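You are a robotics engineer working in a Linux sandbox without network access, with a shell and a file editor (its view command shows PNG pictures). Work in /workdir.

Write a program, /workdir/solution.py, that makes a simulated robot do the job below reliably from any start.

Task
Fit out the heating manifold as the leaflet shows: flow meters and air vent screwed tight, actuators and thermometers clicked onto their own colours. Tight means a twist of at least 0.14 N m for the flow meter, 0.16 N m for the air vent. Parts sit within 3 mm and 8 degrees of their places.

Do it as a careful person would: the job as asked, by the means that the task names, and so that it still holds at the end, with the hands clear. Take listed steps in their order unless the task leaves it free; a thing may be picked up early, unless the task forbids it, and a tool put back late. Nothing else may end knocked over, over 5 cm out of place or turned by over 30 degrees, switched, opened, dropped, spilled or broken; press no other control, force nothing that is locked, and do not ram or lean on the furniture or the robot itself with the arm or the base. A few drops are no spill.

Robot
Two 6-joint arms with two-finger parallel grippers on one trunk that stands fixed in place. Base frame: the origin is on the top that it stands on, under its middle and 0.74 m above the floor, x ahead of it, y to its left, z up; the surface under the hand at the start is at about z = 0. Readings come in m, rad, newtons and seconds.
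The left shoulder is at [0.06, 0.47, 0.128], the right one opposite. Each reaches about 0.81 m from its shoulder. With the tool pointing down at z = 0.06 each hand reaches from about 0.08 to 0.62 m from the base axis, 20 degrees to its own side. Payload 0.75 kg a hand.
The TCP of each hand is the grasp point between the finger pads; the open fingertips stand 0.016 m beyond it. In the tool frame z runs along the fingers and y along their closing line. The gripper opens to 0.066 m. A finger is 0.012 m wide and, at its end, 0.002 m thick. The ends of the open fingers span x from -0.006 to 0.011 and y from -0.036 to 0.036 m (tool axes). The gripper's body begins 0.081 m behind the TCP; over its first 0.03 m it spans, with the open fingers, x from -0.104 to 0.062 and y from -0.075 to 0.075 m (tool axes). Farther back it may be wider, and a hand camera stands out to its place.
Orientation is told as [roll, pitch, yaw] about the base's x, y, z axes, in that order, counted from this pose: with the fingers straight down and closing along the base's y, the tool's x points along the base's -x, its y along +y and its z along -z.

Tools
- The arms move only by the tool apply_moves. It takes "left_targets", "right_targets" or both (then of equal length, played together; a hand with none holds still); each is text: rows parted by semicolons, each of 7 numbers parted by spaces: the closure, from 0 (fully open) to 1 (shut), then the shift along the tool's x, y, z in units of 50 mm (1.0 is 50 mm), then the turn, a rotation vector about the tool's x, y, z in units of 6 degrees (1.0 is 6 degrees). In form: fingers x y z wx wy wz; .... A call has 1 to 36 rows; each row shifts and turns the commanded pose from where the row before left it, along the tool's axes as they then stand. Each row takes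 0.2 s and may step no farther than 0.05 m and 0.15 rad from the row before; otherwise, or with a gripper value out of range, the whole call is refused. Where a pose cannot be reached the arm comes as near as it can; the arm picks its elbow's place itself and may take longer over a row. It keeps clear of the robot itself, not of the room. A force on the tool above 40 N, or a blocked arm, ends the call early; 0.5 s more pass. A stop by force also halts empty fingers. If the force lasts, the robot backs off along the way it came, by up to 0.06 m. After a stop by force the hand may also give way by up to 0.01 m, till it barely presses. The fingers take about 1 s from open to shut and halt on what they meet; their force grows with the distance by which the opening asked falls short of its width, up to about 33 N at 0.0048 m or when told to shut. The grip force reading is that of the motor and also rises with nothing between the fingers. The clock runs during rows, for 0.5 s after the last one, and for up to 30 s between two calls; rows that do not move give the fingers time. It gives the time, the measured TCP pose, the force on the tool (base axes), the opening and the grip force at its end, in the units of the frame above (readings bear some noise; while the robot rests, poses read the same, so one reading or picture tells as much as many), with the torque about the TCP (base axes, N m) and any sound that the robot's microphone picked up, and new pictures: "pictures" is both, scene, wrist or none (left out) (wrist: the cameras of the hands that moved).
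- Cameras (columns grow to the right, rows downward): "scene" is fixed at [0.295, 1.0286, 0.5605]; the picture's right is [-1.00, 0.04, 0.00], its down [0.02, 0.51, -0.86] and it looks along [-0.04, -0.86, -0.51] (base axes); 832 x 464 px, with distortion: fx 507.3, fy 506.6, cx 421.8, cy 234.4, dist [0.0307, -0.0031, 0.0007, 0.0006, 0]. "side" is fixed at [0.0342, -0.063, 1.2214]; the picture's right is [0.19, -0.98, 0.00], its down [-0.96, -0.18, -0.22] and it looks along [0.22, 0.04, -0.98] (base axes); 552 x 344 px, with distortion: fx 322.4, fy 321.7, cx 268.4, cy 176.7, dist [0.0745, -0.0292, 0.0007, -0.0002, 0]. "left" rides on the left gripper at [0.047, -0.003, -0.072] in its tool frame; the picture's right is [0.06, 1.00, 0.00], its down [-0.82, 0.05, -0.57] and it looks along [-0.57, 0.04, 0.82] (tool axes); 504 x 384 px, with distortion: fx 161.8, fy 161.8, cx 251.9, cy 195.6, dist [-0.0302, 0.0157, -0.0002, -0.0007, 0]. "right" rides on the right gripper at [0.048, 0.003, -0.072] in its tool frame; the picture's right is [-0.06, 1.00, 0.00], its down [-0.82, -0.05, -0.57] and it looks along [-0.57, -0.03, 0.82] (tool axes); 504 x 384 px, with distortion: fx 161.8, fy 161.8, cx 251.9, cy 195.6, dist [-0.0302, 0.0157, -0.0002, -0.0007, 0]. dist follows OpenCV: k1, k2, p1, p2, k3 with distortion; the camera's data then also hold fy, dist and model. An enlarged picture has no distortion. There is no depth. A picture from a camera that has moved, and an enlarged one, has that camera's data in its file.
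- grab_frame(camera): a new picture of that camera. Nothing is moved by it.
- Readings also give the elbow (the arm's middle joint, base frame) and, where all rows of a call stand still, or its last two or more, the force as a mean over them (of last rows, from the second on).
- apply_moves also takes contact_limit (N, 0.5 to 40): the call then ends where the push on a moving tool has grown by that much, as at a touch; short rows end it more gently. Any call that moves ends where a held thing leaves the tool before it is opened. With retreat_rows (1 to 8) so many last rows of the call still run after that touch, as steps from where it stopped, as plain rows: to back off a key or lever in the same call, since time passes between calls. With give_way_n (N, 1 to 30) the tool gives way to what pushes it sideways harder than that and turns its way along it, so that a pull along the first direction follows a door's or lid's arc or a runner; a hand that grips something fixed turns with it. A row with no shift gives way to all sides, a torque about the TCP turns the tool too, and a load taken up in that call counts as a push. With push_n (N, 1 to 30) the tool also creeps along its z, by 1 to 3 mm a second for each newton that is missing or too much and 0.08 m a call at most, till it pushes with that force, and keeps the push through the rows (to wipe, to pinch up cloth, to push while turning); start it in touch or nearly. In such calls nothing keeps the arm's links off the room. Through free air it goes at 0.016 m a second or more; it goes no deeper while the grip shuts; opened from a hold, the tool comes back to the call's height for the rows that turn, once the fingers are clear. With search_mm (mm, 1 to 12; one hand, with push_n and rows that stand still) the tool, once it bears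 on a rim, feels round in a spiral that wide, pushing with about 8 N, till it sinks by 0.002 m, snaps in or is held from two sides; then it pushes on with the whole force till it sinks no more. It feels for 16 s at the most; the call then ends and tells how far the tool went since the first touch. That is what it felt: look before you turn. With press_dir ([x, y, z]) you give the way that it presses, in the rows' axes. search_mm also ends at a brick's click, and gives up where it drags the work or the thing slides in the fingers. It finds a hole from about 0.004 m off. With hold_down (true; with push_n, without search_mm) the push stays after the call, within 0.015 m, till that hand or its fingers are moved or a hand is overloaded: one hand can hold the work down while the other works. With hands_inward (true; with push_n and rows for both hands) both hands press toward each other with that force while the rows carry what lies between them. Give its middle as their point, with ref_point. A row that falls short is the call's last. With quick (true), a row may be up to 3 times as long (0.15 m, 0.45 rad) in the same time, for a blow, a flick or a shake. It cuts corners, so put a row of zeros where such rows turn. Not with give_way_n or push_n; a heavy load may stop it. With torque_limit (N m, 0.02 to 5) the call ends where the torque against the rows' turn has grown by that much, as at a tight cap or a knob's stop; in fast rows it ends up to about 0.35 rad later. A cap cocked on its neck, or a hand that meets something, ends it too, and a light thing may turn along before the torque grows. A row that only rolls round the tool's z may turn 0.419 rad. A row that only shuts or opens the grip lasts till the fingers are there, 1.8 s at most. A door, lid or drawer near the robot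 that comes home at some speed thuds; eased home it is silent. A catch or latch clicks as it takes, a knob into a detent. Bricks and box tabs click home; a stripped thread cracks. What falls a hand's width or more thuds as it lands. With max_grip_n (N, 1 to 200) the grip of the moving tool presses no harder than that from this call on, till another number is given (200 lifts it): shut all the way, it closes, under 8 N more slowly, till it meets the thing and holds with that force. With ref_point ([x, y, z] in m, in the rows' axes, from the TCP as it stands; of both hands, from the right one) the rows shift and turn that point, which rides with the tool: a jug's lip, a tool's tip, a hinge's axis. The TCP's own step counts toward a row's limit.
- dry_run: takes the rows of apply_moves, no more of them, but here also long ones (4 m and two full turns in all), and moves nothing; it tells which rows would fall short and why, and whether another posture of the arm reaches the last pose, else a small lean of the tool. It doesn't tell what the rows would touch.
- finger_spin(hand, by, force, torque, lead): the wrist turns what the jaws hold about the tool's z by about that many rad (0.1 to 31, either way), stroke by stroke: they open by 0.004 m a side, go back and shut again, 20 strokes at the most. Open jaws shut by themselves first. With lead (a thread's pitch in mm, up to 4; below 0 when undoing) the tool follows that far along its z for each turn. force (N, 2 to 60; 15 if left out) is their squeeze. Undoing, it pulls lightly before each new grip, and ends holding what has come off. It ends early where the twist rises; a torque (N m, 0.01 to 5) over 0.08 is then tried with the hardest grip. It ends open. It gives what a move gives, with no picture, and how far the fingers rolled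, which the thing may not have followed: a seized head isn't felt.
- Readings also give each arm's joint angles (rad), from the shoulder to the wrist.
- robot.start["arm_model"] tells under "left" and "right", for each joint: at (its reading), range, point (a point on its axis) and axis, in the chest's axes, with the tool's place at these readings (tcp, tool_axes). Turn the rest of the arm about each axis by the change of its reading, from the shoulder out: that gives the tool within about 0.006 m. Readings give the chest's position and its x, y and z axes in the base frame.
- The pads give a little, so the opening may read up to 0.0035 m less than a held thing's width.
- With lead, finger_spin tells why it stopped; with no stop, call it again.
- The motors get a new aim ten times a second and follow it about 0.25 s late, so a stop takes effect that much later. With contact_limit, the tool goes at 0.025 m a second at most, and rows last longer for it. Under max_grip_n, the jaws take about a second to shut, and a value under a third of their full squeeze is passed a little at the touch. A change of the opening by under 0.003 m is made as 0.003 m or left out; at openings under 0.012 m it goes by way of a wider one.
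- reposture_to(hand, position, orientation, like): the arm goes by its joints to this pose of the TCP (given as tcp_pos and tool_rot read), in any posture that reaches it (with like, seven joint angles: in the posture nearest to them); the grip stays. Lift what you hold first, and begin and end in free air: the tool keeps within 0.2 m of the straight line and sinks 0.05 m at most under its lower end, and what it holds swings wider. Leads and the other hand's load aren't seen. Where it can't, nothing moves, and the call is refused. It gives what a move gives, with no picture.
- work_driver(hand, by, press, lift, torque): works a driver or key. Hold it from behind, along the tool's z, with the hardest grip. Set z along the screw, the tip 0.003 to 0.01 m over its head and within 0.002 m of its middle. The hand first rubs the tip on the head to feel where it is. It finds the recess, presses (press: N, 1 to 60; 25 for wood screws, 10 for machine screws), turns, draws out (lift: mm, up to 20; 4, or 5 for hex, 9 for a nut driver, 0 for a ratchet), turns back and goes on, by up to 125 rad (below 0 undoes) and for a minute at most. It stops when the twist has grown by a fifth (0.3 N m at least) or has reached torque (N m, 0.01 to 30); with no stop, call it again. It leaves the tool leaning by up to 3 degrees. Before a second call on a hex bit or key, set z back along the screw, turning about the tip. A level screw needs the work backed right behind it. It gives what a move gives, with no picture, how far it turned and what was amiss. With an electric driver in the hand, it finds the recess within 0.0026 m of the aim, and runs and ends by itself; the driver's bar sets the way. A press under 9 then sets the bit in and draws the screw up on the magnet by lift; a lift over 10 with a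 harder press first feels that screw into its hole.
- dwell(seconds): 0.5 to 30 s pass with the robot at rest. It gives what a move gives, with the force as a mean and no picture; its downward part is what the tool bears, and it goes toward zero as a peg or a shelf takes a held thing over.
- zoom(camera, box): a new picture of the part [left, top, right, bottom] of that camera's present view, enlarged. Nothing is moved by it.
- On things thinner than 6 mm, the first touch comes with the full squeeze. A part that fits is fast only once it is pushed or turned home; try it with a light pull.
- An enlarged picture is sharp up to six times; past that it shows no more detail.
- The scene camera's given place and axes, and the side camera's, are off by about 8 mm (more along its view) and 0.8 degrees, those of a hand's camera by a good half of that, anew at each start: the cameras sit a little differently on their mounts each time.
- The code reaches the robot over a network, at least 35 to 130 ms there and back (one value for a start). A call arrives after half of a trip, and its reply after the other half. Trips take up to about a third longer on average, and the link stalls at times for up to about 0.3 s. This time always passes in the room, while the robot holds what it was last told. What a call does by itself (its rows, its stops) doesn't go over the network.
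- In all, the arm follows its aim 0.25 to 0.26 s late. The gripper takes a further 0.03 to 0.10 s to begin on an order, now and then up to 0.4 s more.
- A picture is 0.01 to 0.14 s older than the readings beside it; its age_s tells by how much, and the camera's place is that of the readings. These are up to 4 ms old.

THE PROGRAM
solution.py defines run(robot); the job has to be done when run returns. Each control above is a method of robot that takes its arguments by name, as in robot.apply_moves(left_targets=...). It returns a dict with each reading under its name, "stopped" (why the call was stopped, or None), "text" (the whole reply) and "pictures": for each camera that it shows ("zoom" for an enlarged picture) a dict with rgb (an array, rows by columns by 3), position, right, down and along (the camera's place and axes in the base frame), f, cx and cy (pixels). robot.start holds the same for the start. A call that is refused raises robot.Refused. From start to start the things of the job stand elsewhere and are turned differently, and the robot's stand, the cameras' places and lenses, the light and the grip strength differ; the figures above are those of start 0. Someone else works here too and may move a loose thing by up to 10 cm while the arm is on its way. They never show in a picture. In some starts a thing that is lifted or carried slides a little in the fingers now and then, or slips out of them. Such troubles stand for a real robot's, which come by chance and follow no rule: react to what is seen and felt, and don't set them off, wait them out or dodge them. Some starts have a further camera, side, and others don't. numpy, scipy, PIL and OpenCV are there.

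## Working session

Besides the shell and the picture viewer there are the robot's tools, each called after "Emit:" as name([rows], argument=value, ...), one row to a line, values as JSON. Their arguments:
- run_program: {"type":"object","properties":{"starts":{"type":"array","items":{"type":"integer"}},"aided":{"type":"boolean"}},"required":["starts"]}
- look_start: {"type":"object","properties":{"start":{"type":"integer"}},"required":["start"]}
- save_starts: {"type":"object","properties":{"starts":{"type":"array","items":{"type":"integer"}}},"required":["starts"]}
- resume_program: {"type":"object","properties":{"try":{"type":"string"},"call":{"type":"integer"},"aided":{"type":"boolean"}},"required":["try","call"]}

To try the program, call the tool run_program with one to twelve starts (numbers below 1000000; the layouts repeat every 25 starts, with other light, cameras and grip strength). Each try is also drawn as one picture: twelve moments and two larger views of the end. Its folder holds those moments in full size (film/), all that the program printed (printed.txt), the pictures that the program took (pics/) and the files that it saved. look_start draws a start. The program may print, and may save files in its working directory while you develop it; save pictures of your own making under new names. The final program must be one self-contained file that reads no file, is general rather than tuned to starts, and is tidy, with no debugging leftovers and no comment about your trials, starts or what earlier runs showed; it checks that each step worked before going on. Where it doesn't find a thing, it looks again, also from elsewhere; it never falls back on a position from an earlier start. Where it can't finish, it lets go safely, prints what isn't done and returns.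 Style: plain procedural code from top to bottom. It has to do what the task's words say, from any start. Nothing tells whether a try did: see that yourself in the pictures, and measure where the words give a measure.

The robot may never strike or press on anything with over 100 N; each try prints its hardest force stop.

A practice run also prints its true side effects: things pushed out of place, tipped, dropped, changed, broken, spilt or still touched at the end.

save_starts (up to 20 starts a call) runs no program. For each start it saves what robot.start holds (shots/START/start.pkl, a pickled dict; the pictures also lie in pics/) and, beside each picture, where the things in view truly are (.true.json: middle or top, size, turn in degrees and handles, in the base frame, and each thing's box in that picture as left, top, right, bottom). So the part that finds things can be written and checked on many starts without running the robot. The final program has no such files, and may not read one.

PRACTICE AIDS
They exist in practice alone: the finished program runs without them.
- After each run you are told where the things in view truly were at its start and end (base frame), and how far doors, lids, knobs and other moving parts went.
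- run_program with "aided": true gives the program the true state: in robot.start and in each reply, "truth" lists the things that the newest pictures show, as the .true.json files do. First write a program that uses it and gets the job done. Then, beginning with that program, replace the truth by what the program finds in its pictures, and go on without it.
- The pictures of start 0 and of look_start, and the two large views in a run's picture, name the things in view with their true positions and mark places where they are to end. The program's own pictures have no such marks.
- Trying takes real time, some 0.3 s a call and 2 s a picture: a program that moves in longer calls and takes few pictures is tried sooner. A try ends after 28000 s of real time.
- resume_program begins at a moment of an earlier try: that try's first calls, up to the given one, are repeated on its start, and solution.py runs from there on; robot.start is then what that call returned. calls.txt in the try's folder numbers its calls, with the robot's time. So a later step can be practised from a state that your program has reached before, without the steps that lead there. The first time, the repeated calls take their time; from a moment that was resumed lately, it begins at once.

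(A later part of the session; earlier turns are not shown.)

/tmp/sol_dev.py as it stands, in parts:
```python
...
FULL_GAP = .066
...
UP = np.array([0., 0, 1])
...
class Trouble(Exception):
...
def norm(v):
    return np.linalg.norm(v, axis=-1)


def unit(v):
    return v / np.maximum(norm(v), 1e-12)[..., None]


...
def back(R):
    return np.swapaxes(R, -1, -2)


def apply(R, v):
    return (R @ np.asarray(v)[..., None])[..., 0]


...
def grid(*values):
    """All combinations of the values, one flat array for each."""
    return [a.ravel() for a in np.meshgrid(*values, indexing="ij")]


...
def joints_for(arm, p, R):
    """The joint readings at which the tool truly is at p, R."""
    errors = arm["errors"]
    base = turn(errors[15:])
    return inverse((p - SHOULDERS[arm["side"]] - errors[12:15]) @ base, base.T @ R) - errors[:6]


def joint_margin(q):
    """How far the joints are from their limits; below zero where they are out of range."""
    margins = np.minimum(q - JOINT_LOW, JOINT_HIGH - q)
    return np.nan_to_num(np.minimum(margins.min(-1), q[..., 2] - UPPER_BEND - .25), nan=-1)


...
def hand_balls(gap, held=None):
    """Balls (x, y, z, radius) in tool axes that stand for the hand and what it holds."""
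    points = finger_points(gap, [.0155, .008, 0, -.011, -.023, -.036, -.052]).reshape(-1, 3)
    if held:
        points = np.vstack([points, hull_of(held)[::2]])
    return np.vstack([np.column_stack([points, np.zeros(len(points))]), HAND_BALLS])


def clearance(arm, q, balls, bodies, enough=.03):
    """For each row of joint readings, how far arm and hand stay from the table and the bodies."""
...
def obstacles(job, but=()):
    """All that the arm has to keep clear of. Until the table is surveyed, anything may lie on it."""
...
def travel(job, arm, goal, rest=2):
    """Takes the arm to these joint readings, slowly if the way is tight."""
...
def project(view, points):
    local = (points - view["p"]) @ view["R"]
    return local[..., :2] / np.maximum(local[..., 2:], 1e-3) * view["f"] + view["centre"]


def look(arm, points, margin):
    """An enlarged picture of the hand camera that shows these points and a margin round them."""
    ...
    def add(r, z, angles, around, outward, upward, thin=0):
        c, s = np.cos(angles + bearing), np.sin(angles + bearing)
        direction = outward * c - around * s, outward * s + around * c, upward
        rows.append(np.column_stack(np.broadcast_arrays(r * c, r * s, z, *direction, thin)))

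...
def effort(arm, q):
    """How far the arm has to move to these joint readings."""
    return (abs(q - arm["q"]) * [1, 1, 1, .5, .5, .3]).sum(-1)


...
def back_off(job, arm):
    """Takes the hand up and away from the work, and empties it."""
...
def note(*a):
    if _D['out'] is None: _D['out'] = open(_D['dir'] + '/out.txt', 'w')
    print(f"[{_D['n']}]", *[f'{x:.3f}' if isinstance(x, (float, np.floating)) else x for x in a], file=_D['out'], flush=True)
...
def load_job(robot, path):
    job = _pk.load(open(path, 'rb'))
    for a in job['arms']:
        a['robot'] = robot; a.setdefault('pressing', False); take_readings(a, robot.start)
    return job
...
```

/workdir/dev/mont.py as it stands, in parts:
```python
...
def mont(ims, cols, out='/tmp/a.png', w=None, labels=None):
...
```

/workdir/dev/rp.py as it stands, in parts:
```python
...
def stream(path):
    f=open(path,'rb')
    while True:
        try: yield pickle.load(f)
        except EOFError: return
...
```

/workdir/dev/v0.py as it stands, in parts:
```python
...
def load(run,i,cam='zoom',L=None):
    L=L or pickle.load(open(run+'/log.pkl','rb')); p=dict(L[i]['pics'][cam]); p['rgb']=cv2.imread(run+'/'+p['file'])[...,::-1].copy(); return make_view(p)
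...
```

View /tmp/a.png

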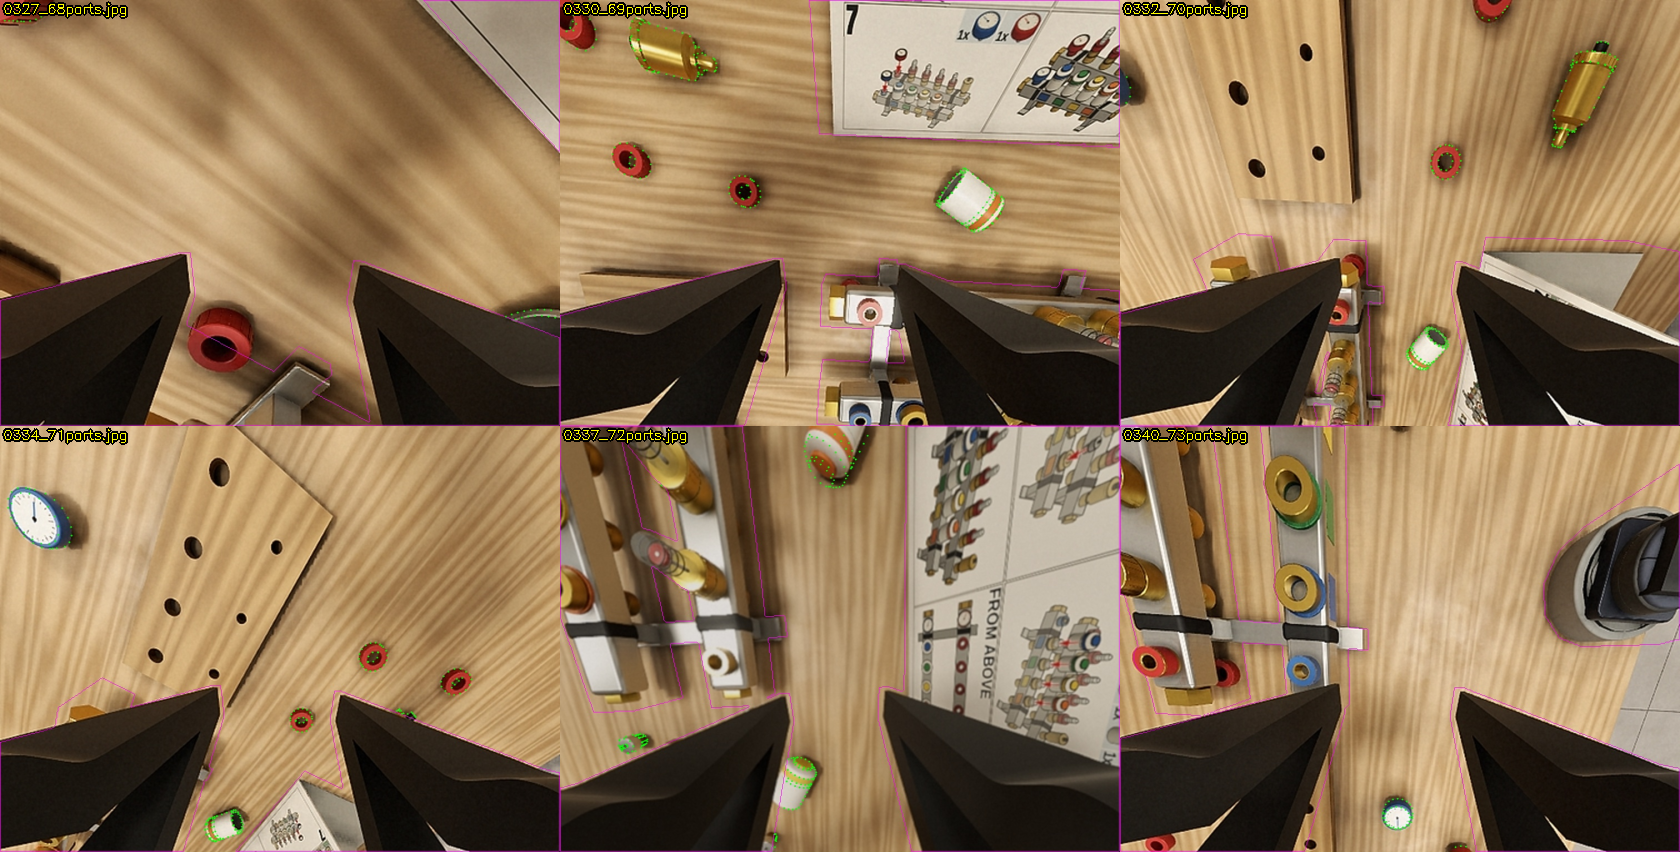

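```bash
cd /workdir && cat > /tmp/s.py <<'E'
import json
c=[]
for d in sorted(glob.glob('/workdir/runs/04[013]_start*')):
    if d.endswith('77'): continue
    js=sorted(glob.glob(d+'/job_*.pkl'),key=lambda f:int(f.split('_')[-1][:-4])); ns=[int(f.split('_')[-1][:-4]) for f in js]
    for v in stream(d+'/views.pkl'):
        if v['n']<ns[0] or v['p'][2]>.125: continue
        k=max(i for i,n in enumerate(ns) if n<=v['n']); p,R=pickle.load(open(js[k],'rb'))['manifold']
        for sx in (-1,1):
          for y in (-.11,.11):
            P=p+np.array([[sx*.055,y+a,z] for a in (-.04,.06) for z in (-.09,-.02)])*[1,1,1]@R.T
            u=project(v,P)
            if ((P-v['p'])@v['R'][:,2]>.03).all() and (u>0).all() and (u<v['size']).all(): c.append((abs(u.mean(0)[0]-252)/300+u.mean(0)[1]/200+norm(P.mean(0)-v['p'])*4+v['p'][2]*10,d,v,p,R))
c.sort(key=lambda e:e[0]); pickle.dump(c[:12],open('/tmp/low.pkl','wb')); print(len(c))
out=[]
for s,d,v,p,R in c[:6]:
    for i,call in enumerate(stream(d+'/calls.pkl')):
        if i==v['n']: break
    v['rgb']=dec(call[2]['pictures']['zoom'])['rgb']; out.append((d,v,p,R)); print(d,v['n'],(v['p']-p)@R)
pickle.dump(out,open('/tmp/low.pkl','wb'))
mont([v['rgb'][...,::-1].copy() for d,v,p,R in out],3,w=560)
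E
./rx /tmp/s.py; ls shots/0 2>/dev/null
```

```text
pics
start.pklTraceback (most recent call last):
  File "<string>", line 5, in <module>
    exec(compile(open(sys.argv[0]).read(),sys.argv[0],'exec'))
    ~~~~^^^^^^^^^^^^^^^^^^^^^^^^^^^^^^^^^^^^^^^^^^^^^^^^^^^^^^
  File "/tmp/s.py", line 13, in <module>
    if ((P-v['p'])@v['R'][:,2]>.03).all() and (u>0).all() and (u<v['size']).all(): c.append((abs(u.mean(0)[0]-252)/300+u.mean(0)[1]/200+norm(P.mean(0)-v['p'])*4+v['p'][2]*10,d,v,p,R))
                                                                 ~^^^^^^^^
KeyError: 'size'
```

View /tmp/a.png

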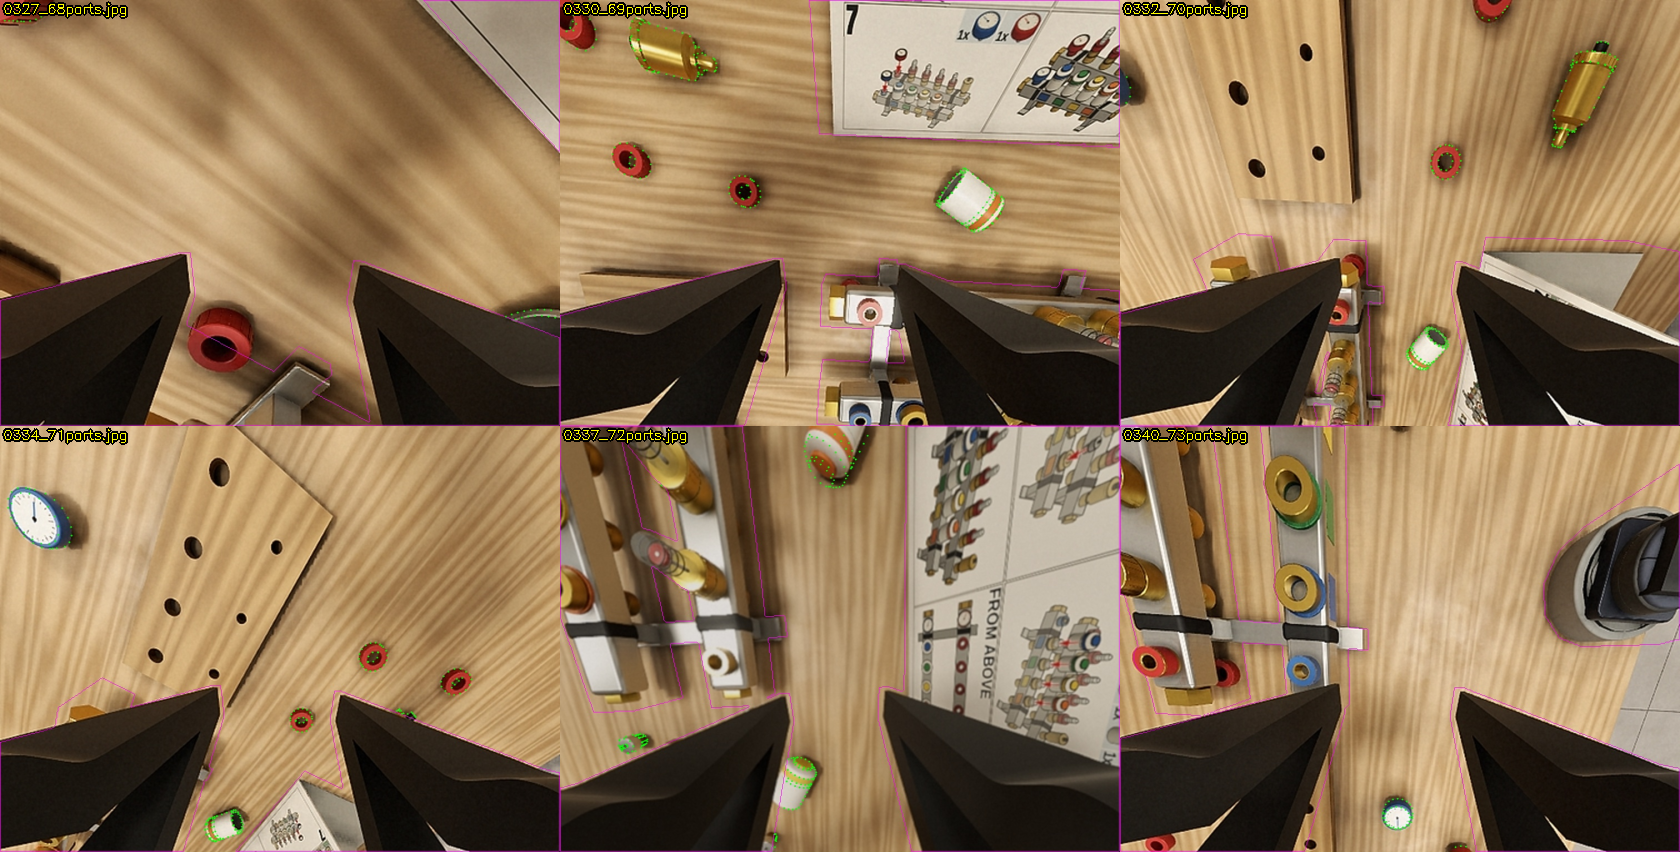

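```bash
cd /workdir && cat src/c_move.py; sed -n 232,250p src/d_see.py; grep -n "fixed_bodies" src/*.py | cut -c1-140
```

```text
# ---------------------------------------------------------------- moving

def clicked(reply):
    sounds = [line for line in reply.get("text", "").splitlines() if line.startswith("heard")]
    return any("snap" in sound or "click" in sound for sound in sounds)


def take_readings(arm, reply):
    """Notes the arm's state from a reply. Unless it presses, the motors' aim is within the joints' play."""
    side = arm["side"]
    R = Rotation.from_euler("xyz", reply[side + "_tool_rot"]).as_matrix() @ TOOL_DOWN
    q = inverse(np.array(reply[side + "_tcp_pos"]) - SHOULDERS[side], R)
    read = np.delete(reply[side + "_joint angles"], 2) * (LEFT_SIGNS if side == "left" else 1)
    arm["q"] = q if abs(q - read).max() < .02 else read
    arm["gap"] = reply[side + "_finger_gap"]
    arm["reply"] = reply
    arm["clicks"] += clicked(reply)
    if reply.get("stopped") or arm["aim"] is None:
        arm["aim"] = arm["q"]
    elif not arm["pressing"]:
        arm["aim"] = np.clip(arm["aim"], arm["q"] - JOINT_PLAY, arm["q"] + JOINT_PLAY)
    return reply


def make_arm(robot, side):
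    """An arm with its camera as it is told to be mounted."""
    arm = dict(robot=robot, side=side, errors=np.zeros(18), sightings=[], shunned=[], closure=0., held=None, aim=None,
               pressing=False, clicks=0, gain=1.)
    take_readings(arm, robot.start)
    picture = robot.start["pictures"].get(side) or robot.grab_frame(camera=side)["pictures"][side]
    p, R = tool_pose(arm)
    axes = Rotation.from_matrix(np.column_stack([picture["right"], picture["down"], picture["along"]])).as_matrix()
    arm["mount"] = R.T @ (picture["position"] - p), R.T @ axes
    arm["lens"] = dict(f=picture["f"], centre=np.array([picture["cx"], picture["cy"]]),
                       size=np.array(picture["rgb"].shape[1::-1]))
    return arm


def send(arm, steps, **options):
    """Plays rows of shift and turn in tool axes, at the present closure."""
    rows = np.column_stack([np.full(len(steps), arm["closure"]), steps / np.repeat([.05, np.radians(6)], 3)])
    for first in range(0, len(rows), 36):
        text = "; ".join(" ".join(f"{value:.5f}" for value in row) for row in rows[first:first + 36])
        reply = arm["robot"].apply_moves(**{arm["side"] + "_targets": text}, **options)
        if reply["stopped"]:
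            break
    return take_readings(arm, reply)


def steer(arm, aims, pace=1., rest=2, **options):
    """Takes the motors' aim through these joint readings."""
    steps = []
    for a, b in zip([arm["aim"], *aims], aims):
        for count in range(1, 200):
            p, R = forward(np.linspace(a, b, count + 1))[2:]
            leg = np.hstack([apply(back(R[:-1]), p[1:] - p[:-1]), turn_of(back(R[:-1]) @ R[1:])])
            if norm(leg[:, :3]).max() < .045 * pace and norm(leg[:, 3:]).max() < .14 * pace:
                break
        steps += list(leg)
    arm["aim"] = aims[-1]
    return send(arm, np.vstack([steps, np.zeros((rest, 6))]), **options)


def follow(arm, path, **options):
    """Moves freely through these joint readings, leading each joint by its play."""
    start = arm["q"]
    legs = np.diff([start, *path], axis=0)
    leads = np.clip(legs / .0015, -1, 1) * JOINT_PLAY
    arm["pressing"] = False
    reply = steer(arm, path + leads, **options)
    if not reply["stopped"]:
        dragged = ((arm["q"] - start) * np.sign(legs[-1]) > .002) | (abs(legs[-1]) > .03)
        arm["aim"] = np.where(dragged, arm["q"] + leads[-1], arm["aim"])
    return reply


def press(arm, q, point, forces, pace=.1):
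    """Aims beyond the joint readings q, so that this point of the tool presses with these forces in turn."""
    p, R = tool_pose(arm, q + np.vstack([np.zeros(6), np.eye(6) * 1e-6]))
    spots = p + R @ point
    levers = (spots[1:] - spots[0]) / 1e-6
    arm["pressing"] = True
    return steer(arm, q + np.reshape(forces, (-1, 3)) @ levers.T / JOINT_STIFFNESS, pace)


def ease(arm):
    """Stops pressing."""
    steer(arm, [arm["q"]], pace=.3, rest=1)
    arm["pressing"] = False


def line_to(arm, p, R, start=None):
    """Joint readings along the straight line of the TCP to p, R."""
    p0, R0 = tool_pose(arm, start)
    spin = turn_of(R @ R0.T)
    shares = np.linspace(0, 1, 2 + int(norm(p - p0) / .012 + norm(spin) / .12))[1:, None]
    return joints_for(arm, p0 + shares * (p - p0), turn(shares * spin) @ R0)


def slide(arm, p, R, **options):
    """Moves the tool straight to p, R."""
    path = line_to(arm, p, R)
    if joint_margin(path).min() < -.06 or abs(np.diff([arm["q"], *path], axis=0)).max() > .6:
        raise Trouble("a straight move is out of reach")
    return follow(arm, path, **options)


def closure_for(gap):
    return float(np.clip(1 - gap / FULL_GAP, 0, 1))


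def set_fingers(arm, gap):
    arm["closure"] = closure_for(gap)
    return send(arm, np.zeros((3, 6)))


def risen(arm, q, height):
    """Joint readings with the TCP raised to this height, the tool leaning outward where it has to."""
    p, R = tool_pose(arm, q)
    outward = unit((p - SHOULDERS[arm["side"]]) * [1, 1, 0])
    lean, inward = grid(np.arange(0, 1.3, .1), [0, .04, .08, .14])
    spots = np.append(p[:2], max(p[2], height)) - inward[:, None] * outward
    ways = joints_for(arm, spots, turn(lean[:, None] * np.cross(outward, UP)) @ R)
    cost = lean + inward * 8 + 9 * (joint_margin(ways) < 0) + 9 * (np.nan_to_num(abs(ways - q).max(1), nan=9) > 1.5)
    return ways[cost.argmin()] if cost.min() < 9 else q


def leeway(arm, way, balls, bodies):
    """By how much a way through these joint readings has more room than wanted. Near its ends less will do."""
    counts = 2 + (abs(np.diff(way, axis=0)) * [125, 125, 125, 50, 50, 30]).max(1).astype(int)
    samples = np.vstack([np.linspace(a, b, count) for a, b, count in zip(way, way[1:], counts)])
    from_ends = np.array([abs(samples - end).max(1) for end in (way[0], way[-1])]).T
    some = (from_ends.min(1) < .12) | (np.arange(len(samples)) % 5 == 0)
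    room = clearance(arm, samples[some], balls, bodies)
    return (room - np.minimum((room[[0, -1]] - .003 + from_ends[some] * .06).min(1), .025)).min()


def find_way(job, arm, goal):
    """A way to the goal that keeps clear of all that is known, and its leeway. If need be, a plain way is bent."""
    bodies, balls = obstacles(job), hand_balls(max(arm["gap"], FULL_GAP * (1 - arm["closure"])), arm["held"])
    plain, chance = [(0, 0), (.13, 0), (.2, 0), (.27, 0), (.33, 0), (.27, .5), (.33, 1)], np.random.default_rng(0)
    best, most = None, -np.inf
    for k in range(200):
        if k < len(plain):
            height, home = plain[k]
            first, last = risen(arm, arm["q"], height), risen(arm, goal, height)
            between = (first + last) / 2
            between[1:5] += home * (PARKED - between)[1:5]
            way = np.array([arm["q"], first, between, last, goal])
        else:
            way, bent = best.copy(), chance.random(3) < .5
            way[1:4][bent] = np.clip(way[1:4][bent] + chance.normal(0, .1, 6), JOINT_LOW + .03, JOINT_HIGH - .03)
        spare = leeway(arm, way, balls, bodies) if k < len(plain) or joint_margin(way[1:4]).min() > -.06 else -1
        if spare > most:
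            best, most = way, spare
        if most >= (0 if k < len(plain) - 1 else -.005):
            break
    return best, most


def travel(job, arm, goal, rest=2):
    """Takes the arm to these joint readings, slowly if the way is tight."""
    if joint_margin(goal) < -.06:
        raise Trouble("a pose is out of reach")
    way, spare = find_way(job, arm, goal)
    if spare < -.018:
        arm["shunned"].append(goal)
        raise Trouble("no clear way")
    path = [b for a, b in zip(way, way[1:]) if abs(b - a).max() > 1e-4] or [goal]
    reply = follow(arm, path, pace=.4 if spare < -.005 else .7 if arm["held"] else 1, rest=rest)
    if reply["stopped"]:
        arm["shunned"].append(goal)
        raise Trouble(f"the arm was stopped on its way: {reply['stopped']}")
    if abs(arm["q"] - goal).max() > .03:
        follow(arm, [goal], rest=rest)


def is_parked(arm):
    return abs(arm["q"] - PARKED).max() < .1


def take_turn(job, arm):
    """Parks the other arm, so that this one has the table to itself."""
    job["busy"] = arm["side"]
    for other in job["arms"]:
        if other is not arm and not is_parked(other):
            travel(job, other, PARKED, rest=0)


    return np.append(plan["corner"] + np.multiply(cell, CELL), level)


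def viewpoints(job, arm, target, distance, steep=.6):
    """Clear joint readings from which the hand camera looks at the target, past the fingers and from above."""
    lean, bearing, roll = grid([0, .3, .6, .9], np.arange(8) * np.pi / 4, np.arange(12) * np.pi / 6)
    R = (about(2, bearing) @ about(1, lean) @ about(2, roll - bearing) @ TOOL_DOWN)[(lean > 0) | (bearing == 0)]
    sight = unit(np.array([-.2, 0, 1]))
    R = R[(R @ sight)[:, 2] < -np.cos(steep)]
    q = joints_for(arm, target - R @ (arm["mount"][0] + sight * distance), R)
    q = q[joint_margin(q) > .03]
    return q[clearance(arm, q, hand_balls(FULL_GAP, arm["held"]), obstacles(job)) > .025]


def effort(arm, q):
    """How far the arm has to move to these joint readings."""
    return (abs(q - arm["q"]) * [1, 1, 1, .5, .5, .3]).sum(-1)


src/b_geom.py:262:def fixed_bodies(job):
src/b_geom.py:284:    return fixed_bodies(job) + list(job["racks"].values()) + guards + drums_of(parts) + unknown
src/d_see.py:258:    free = np.min([distance_to(body, rays).min(1) for body in fixed_bodies(job) if body["centre"][2] > .03], 0)
src/f_find.py:68:    for body in fixed_bodies(job):
src/f_find.py:275:        unseen = np.min([distance_to(body, SEARCH_SPOTS) for body in fixed_bodies(job)], 0) > room
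```

```bash
cd /workdir && sed -i "s/(u<v\['size'\])/(u<[504,384])/" /tmp/s.py && ./rx /tmp/s.py
```

```text
24Traceback (most recent call last):
  File "<string>", line 5, in <module>
    exec(compile(open(sys.argv[0]).read(),sys.argv[0],'exec'))
    ~~~~^^^^^^^^^^^^^^^^^^^^^^^^^^^^^^^^^^^^^^^^^^^^^^^^^^^^^^
  File "/tmp/s.py", line 17, in <module>
    for i,call in enumerate(stream(d+'/calls.pkl')):
                  ~~~~~~~~~^^^^^^^^^^^^^^^^^^^^^^^^
  File "<string>", line 9, in stream
FileNotFoundError: [Errno 2] No such file or directory: '/workdir/runs/040_start46/calls.pkl'
```

```bash
cd /workdir && cat dev/build.py; echo ----; cat dev/x7.py; ls runs/043_start77/job_3*.pkl; sed -i "s/04\[013\]_start/043_start/" /tmp/s.py && ./rx /tmp/s.py
```

```text
"""build.py [final | experiment file]: joins src/*.py into solution.py"""
import sys, glob
text=''.join(open(f).read() for f in sorted(glob.glob('/workdir/src/*.py')))
if sys.argv[1:]==['final']:
    text=''.join(l for l in text.splitlines(True) if '#dbg' not in l).rstrip()+'\n'
else:
    for f in sys.argv[1:]: text+='\n'+open(f).read()
    text+=open('/workdir/dev/spy.py').read()
open('/workdir/solution.py','w').write(text)
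----
STEPS = STEPS[:4]
def steps_of(job):
    return STEPS
runs/043_start77/job_3057.pkl
runs/043_start77/job_323.pkl
runs/043_start77/job_327.pkl
runs/043_start77/job_3376.pkl
runs/043_start77/job_3701.pkl
9
/workdir/runs/043_start83 390 [ 0.17  0.24 -0.01]
/workdir/runs/043_start75 438 [ 0.18 -0.35 -0.01]
/workdir/runs/043_start75 438 [ 0.18 -0.35 -0.01]
/workdir/runs/043_start76 362 [ 0.1   0.34 -0.  ]
/workdir/runs/043_start83 390 [ 0.17  0.24 -0.01]
/workdir/runs/043_start83 390 [ 0.17  0.24 -0.01]
```

```bash
cd /workdir && mkdir -p keep && cp runs/043_start77/job_327.pkl keep/j77.pkl && cat > dev/x8.py <<'E'
def run(robot):
    job = load_job(robot, '/workdir/keep/j77.pkl'); arm = job['arms'][0]
    back_off(job, arm)
    p, M = job['manifold']
    for target, eye in [((.055,.12,-.06),(.17,.14,-.01)),((.055,.12,-.06),(.15,.24,0)),((0,.12,-.06),(0,.29,.0)),((-.055,.1,-.06),(-.17,.12,-.01)),((-.055,0,-.06),(-.18,.04,0)),((.055,0,-.06),(.17,.04,0.01))]:
        target, eye = p + M @ target, p + M @ eye
        R = Rotation.random(20000, random_state=0).as_matrix(); R = R[R[:, 2, 2] < -.2]
        s = apply(back(R), unit(target - eye)); ok = (abs(s[:, 1]) < .15) & (s[:, 0] > -.25) & (s[:, 0] < 0) & (s[:, 2] > 0); R = R[ok]
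        for lift in np.arange(0, .1, .01):
            q = joints_for(arm, eye + UP * lift - R @ arm['mount'][0], R); q = q[joint_margin(q) > .05]
            if len(q): q = q[clearance(arm, q, hand_balls(FULL_GAP), obstacles(job)) > .018]
            if len(q): break
        note('view', len(q), lift)
        if len(q):
            arm['closure'] = 0
            try: travel(job, arm, q[effort(arm, q).argmin()]); look(arm, target, .09)
            except Trouble as t: note(t)
E
python3 dev/build.py dev/x8.py
```

```text
(no output)
```

Emit:
resume_program(try="043_start77", call=327)

```text
start 77: the program ran to its end; ended at 639 s after 9 calls; force stops 0; side effects: none; picture: runs/044_start77/film.png
truly, at the start (base frame, m): locking collar middle [0.468, 0.12, 0.007], turned 55.0 degrees; locking collar middle [0.479, 0.218, 0.007], turned -104.0 degrees; locking collar middle [0.603, 0.359, 0.007], turned 32.0 degrees; locking collar middle [0.5, 0.327, 0.007], turned 23.0 degrees; valve insert middle [0.225, -0.276, 0.016], turned 170.0 degrees; valve insert middle [0.37, -0.424, 0.016], turned 83.0 degrees; valve insert middle [0.202, -0.113, 0.016], turned -29.0 degrees; valve insert middle [0.376, -0.249, 0.016], turned -144.0 degrees; yellow actuator middle [0.415, -0.331, 0.02], turned 61.0 degrees; blue actuator middle [0.397, -0.578, 0.02], turned -17.0 degrees; green actuator middle [0.233, -0.549, 0.02], turned 142.0 degrees; orange actuator middle [0.481, -0.013, 0.02], turned -119.0 degrees; flow meter middle [0.19, 0.035, 0.011], turned -11.0 degrees; flow meter middle [0.383, 0.162, 0.011], turned 50.0 degrees; flow meter middle [0.098, 0.185, 0.011], turned 158.0 degrees; flow meter middle [0.336, 0.457, 0.011],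 turned -10.0 degrees
truly, at the end (base frame, m): locking collar middle [0.382, 0.103, 0.007], turned 57.0 degrees; locking collar middle [0.479, 0.218, 0.007], turned -104.0 degrees; locking collar middle [0.603, 0.359, 0.007], turned 32.0 degrees; locking collar middle [0.5, 0.327, 0.007], turned 23.0 degrees; valve insert middle [0.225, -0.276, 0.016], turned 170.0 degrees; valve insert middle [0.37, -0.424, 0.016], turned 83.0 degrees; valve insert middle [0.202, -0.113, 0.016], turned -29.0 degrees; valve insert middle [0.376, -0.249, 0.016], turned -144.0 degrees; yellow actuator middle [0.415, -0.331, 0.02], turned 61.0 degrees; blue actuator middle [0.397, -0.578, 0.02], turned -17.0 degrees; green actuator middle [0.233, -0.549, 0.02], turned 142.0 degrees; orange actuator middle [0.481, -0.013, 0.02], turned -119.0 degrees; flow meter middle [0.379, -0.076, 0.114], turned 172.0 degrees; flow meter middle [0.379, -0.131, 0.114], turned -171.0 degrees; flow meter middle [0.38, 0.034, 0.114], turned 50.0 degrees; flow meter middle [0.38, -0.021, 0.114], turned -166.0 degrees
```

```bash
cd /workdir && cat runs/044_start77/out.txt; cat > /tmp/s2.py <<'E'
calls,views,view=load('044'); job=pickle.load(open('/workdir/keep/j77.pkl','rb'))
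S=[(view(n)[1],*job['manifold']) for n in views]; seen=set()
for d,v,p,R in pickle.load(open('/tmp/low.pkl','rb')):
    if d not in seen: seen.add(d); S.append((v,p,R))
ims=[]
def wire(im,v,p,R,c,h,col):
    C=np.column_stack(grid(*[[-1,1]]*3)); P=p+(np.array(c)+C*np.array(h)-[0,0,92])/1000@R.T; u=project(v,P); d=(P-v['p'])@v['R'][:,2]
    for i in range(8):
        for j in range(i):
            if abs(C[i]-C[j]).sum()==2 and min(d[i],d[j])>.01: cv2.line(im,tuple(np.int32(u[i]*2)),tuple(np.int32(u[j]*2)),col,1,cv2.LINE_AA)
for v,p,R in S:
    im=cv2.resize(v['rgb'][...,::-1],None,fx=2,fy=2,interpolation=cv2.INTER_CUBIC)
    for x in (-55,55):
        wire(im,v,p,R,(x,0,60),(16,178,16),(0,255,0))
        for y in (-110,110): wire(im,v,p,R,(x,y,22),(16,7,22),(255,255,0))
        wire(im,v,p,R,(x,0,33),(10,93,11),(255,0,255))
    ims.append(im)
mont(ims[:6],2,w=860)
E
./rx /tmp/s2.py
```

```text
[1] view 0 0.090
[1] view 14 0.000
[3] view 22 0.000
[5] view 1 0.020
[7] view 2 0.020
[9] view 0 0.090
[9] real s 445.728 cpu 1.736Traceback (most recent call last):
  File "<string>", line 5, in <module>
    exec(compile(open(sys.argv[0]).read(),sys.argv[0],'exec'))
    ~~~~^^^^^^^^^^^^^^^^^^^^^^^^^^^^^^^^^^^^^^^^^^^^^^^^^^^^^^
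  File "/tmp/s2.py", line 2, in <module>
    S=[(view(n)[1],*job['manifold']) for n in views]; seen=set()
        ~~~~^^^
  File "<string>", line 19, in view
IndexError: list index out of range
```

View /tmp/a.png

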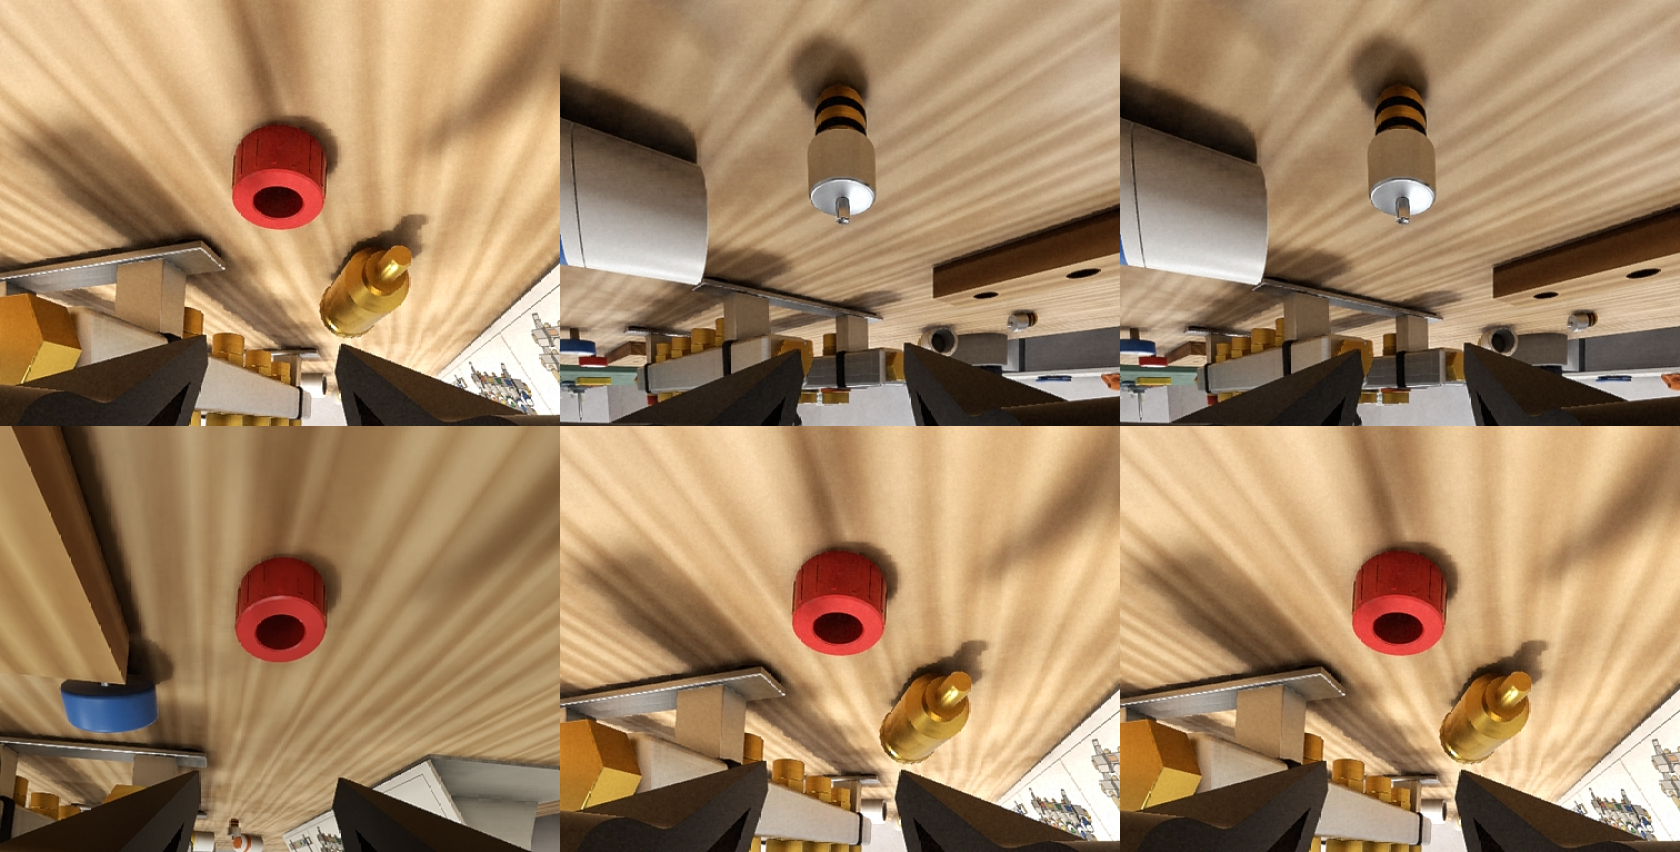

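```bash
cd /workdir && cp keep/j77.pkl runs/044_start77/job_0.pkl && ./rx /tmp/s2.py && echo ok
```

```text
ok
```

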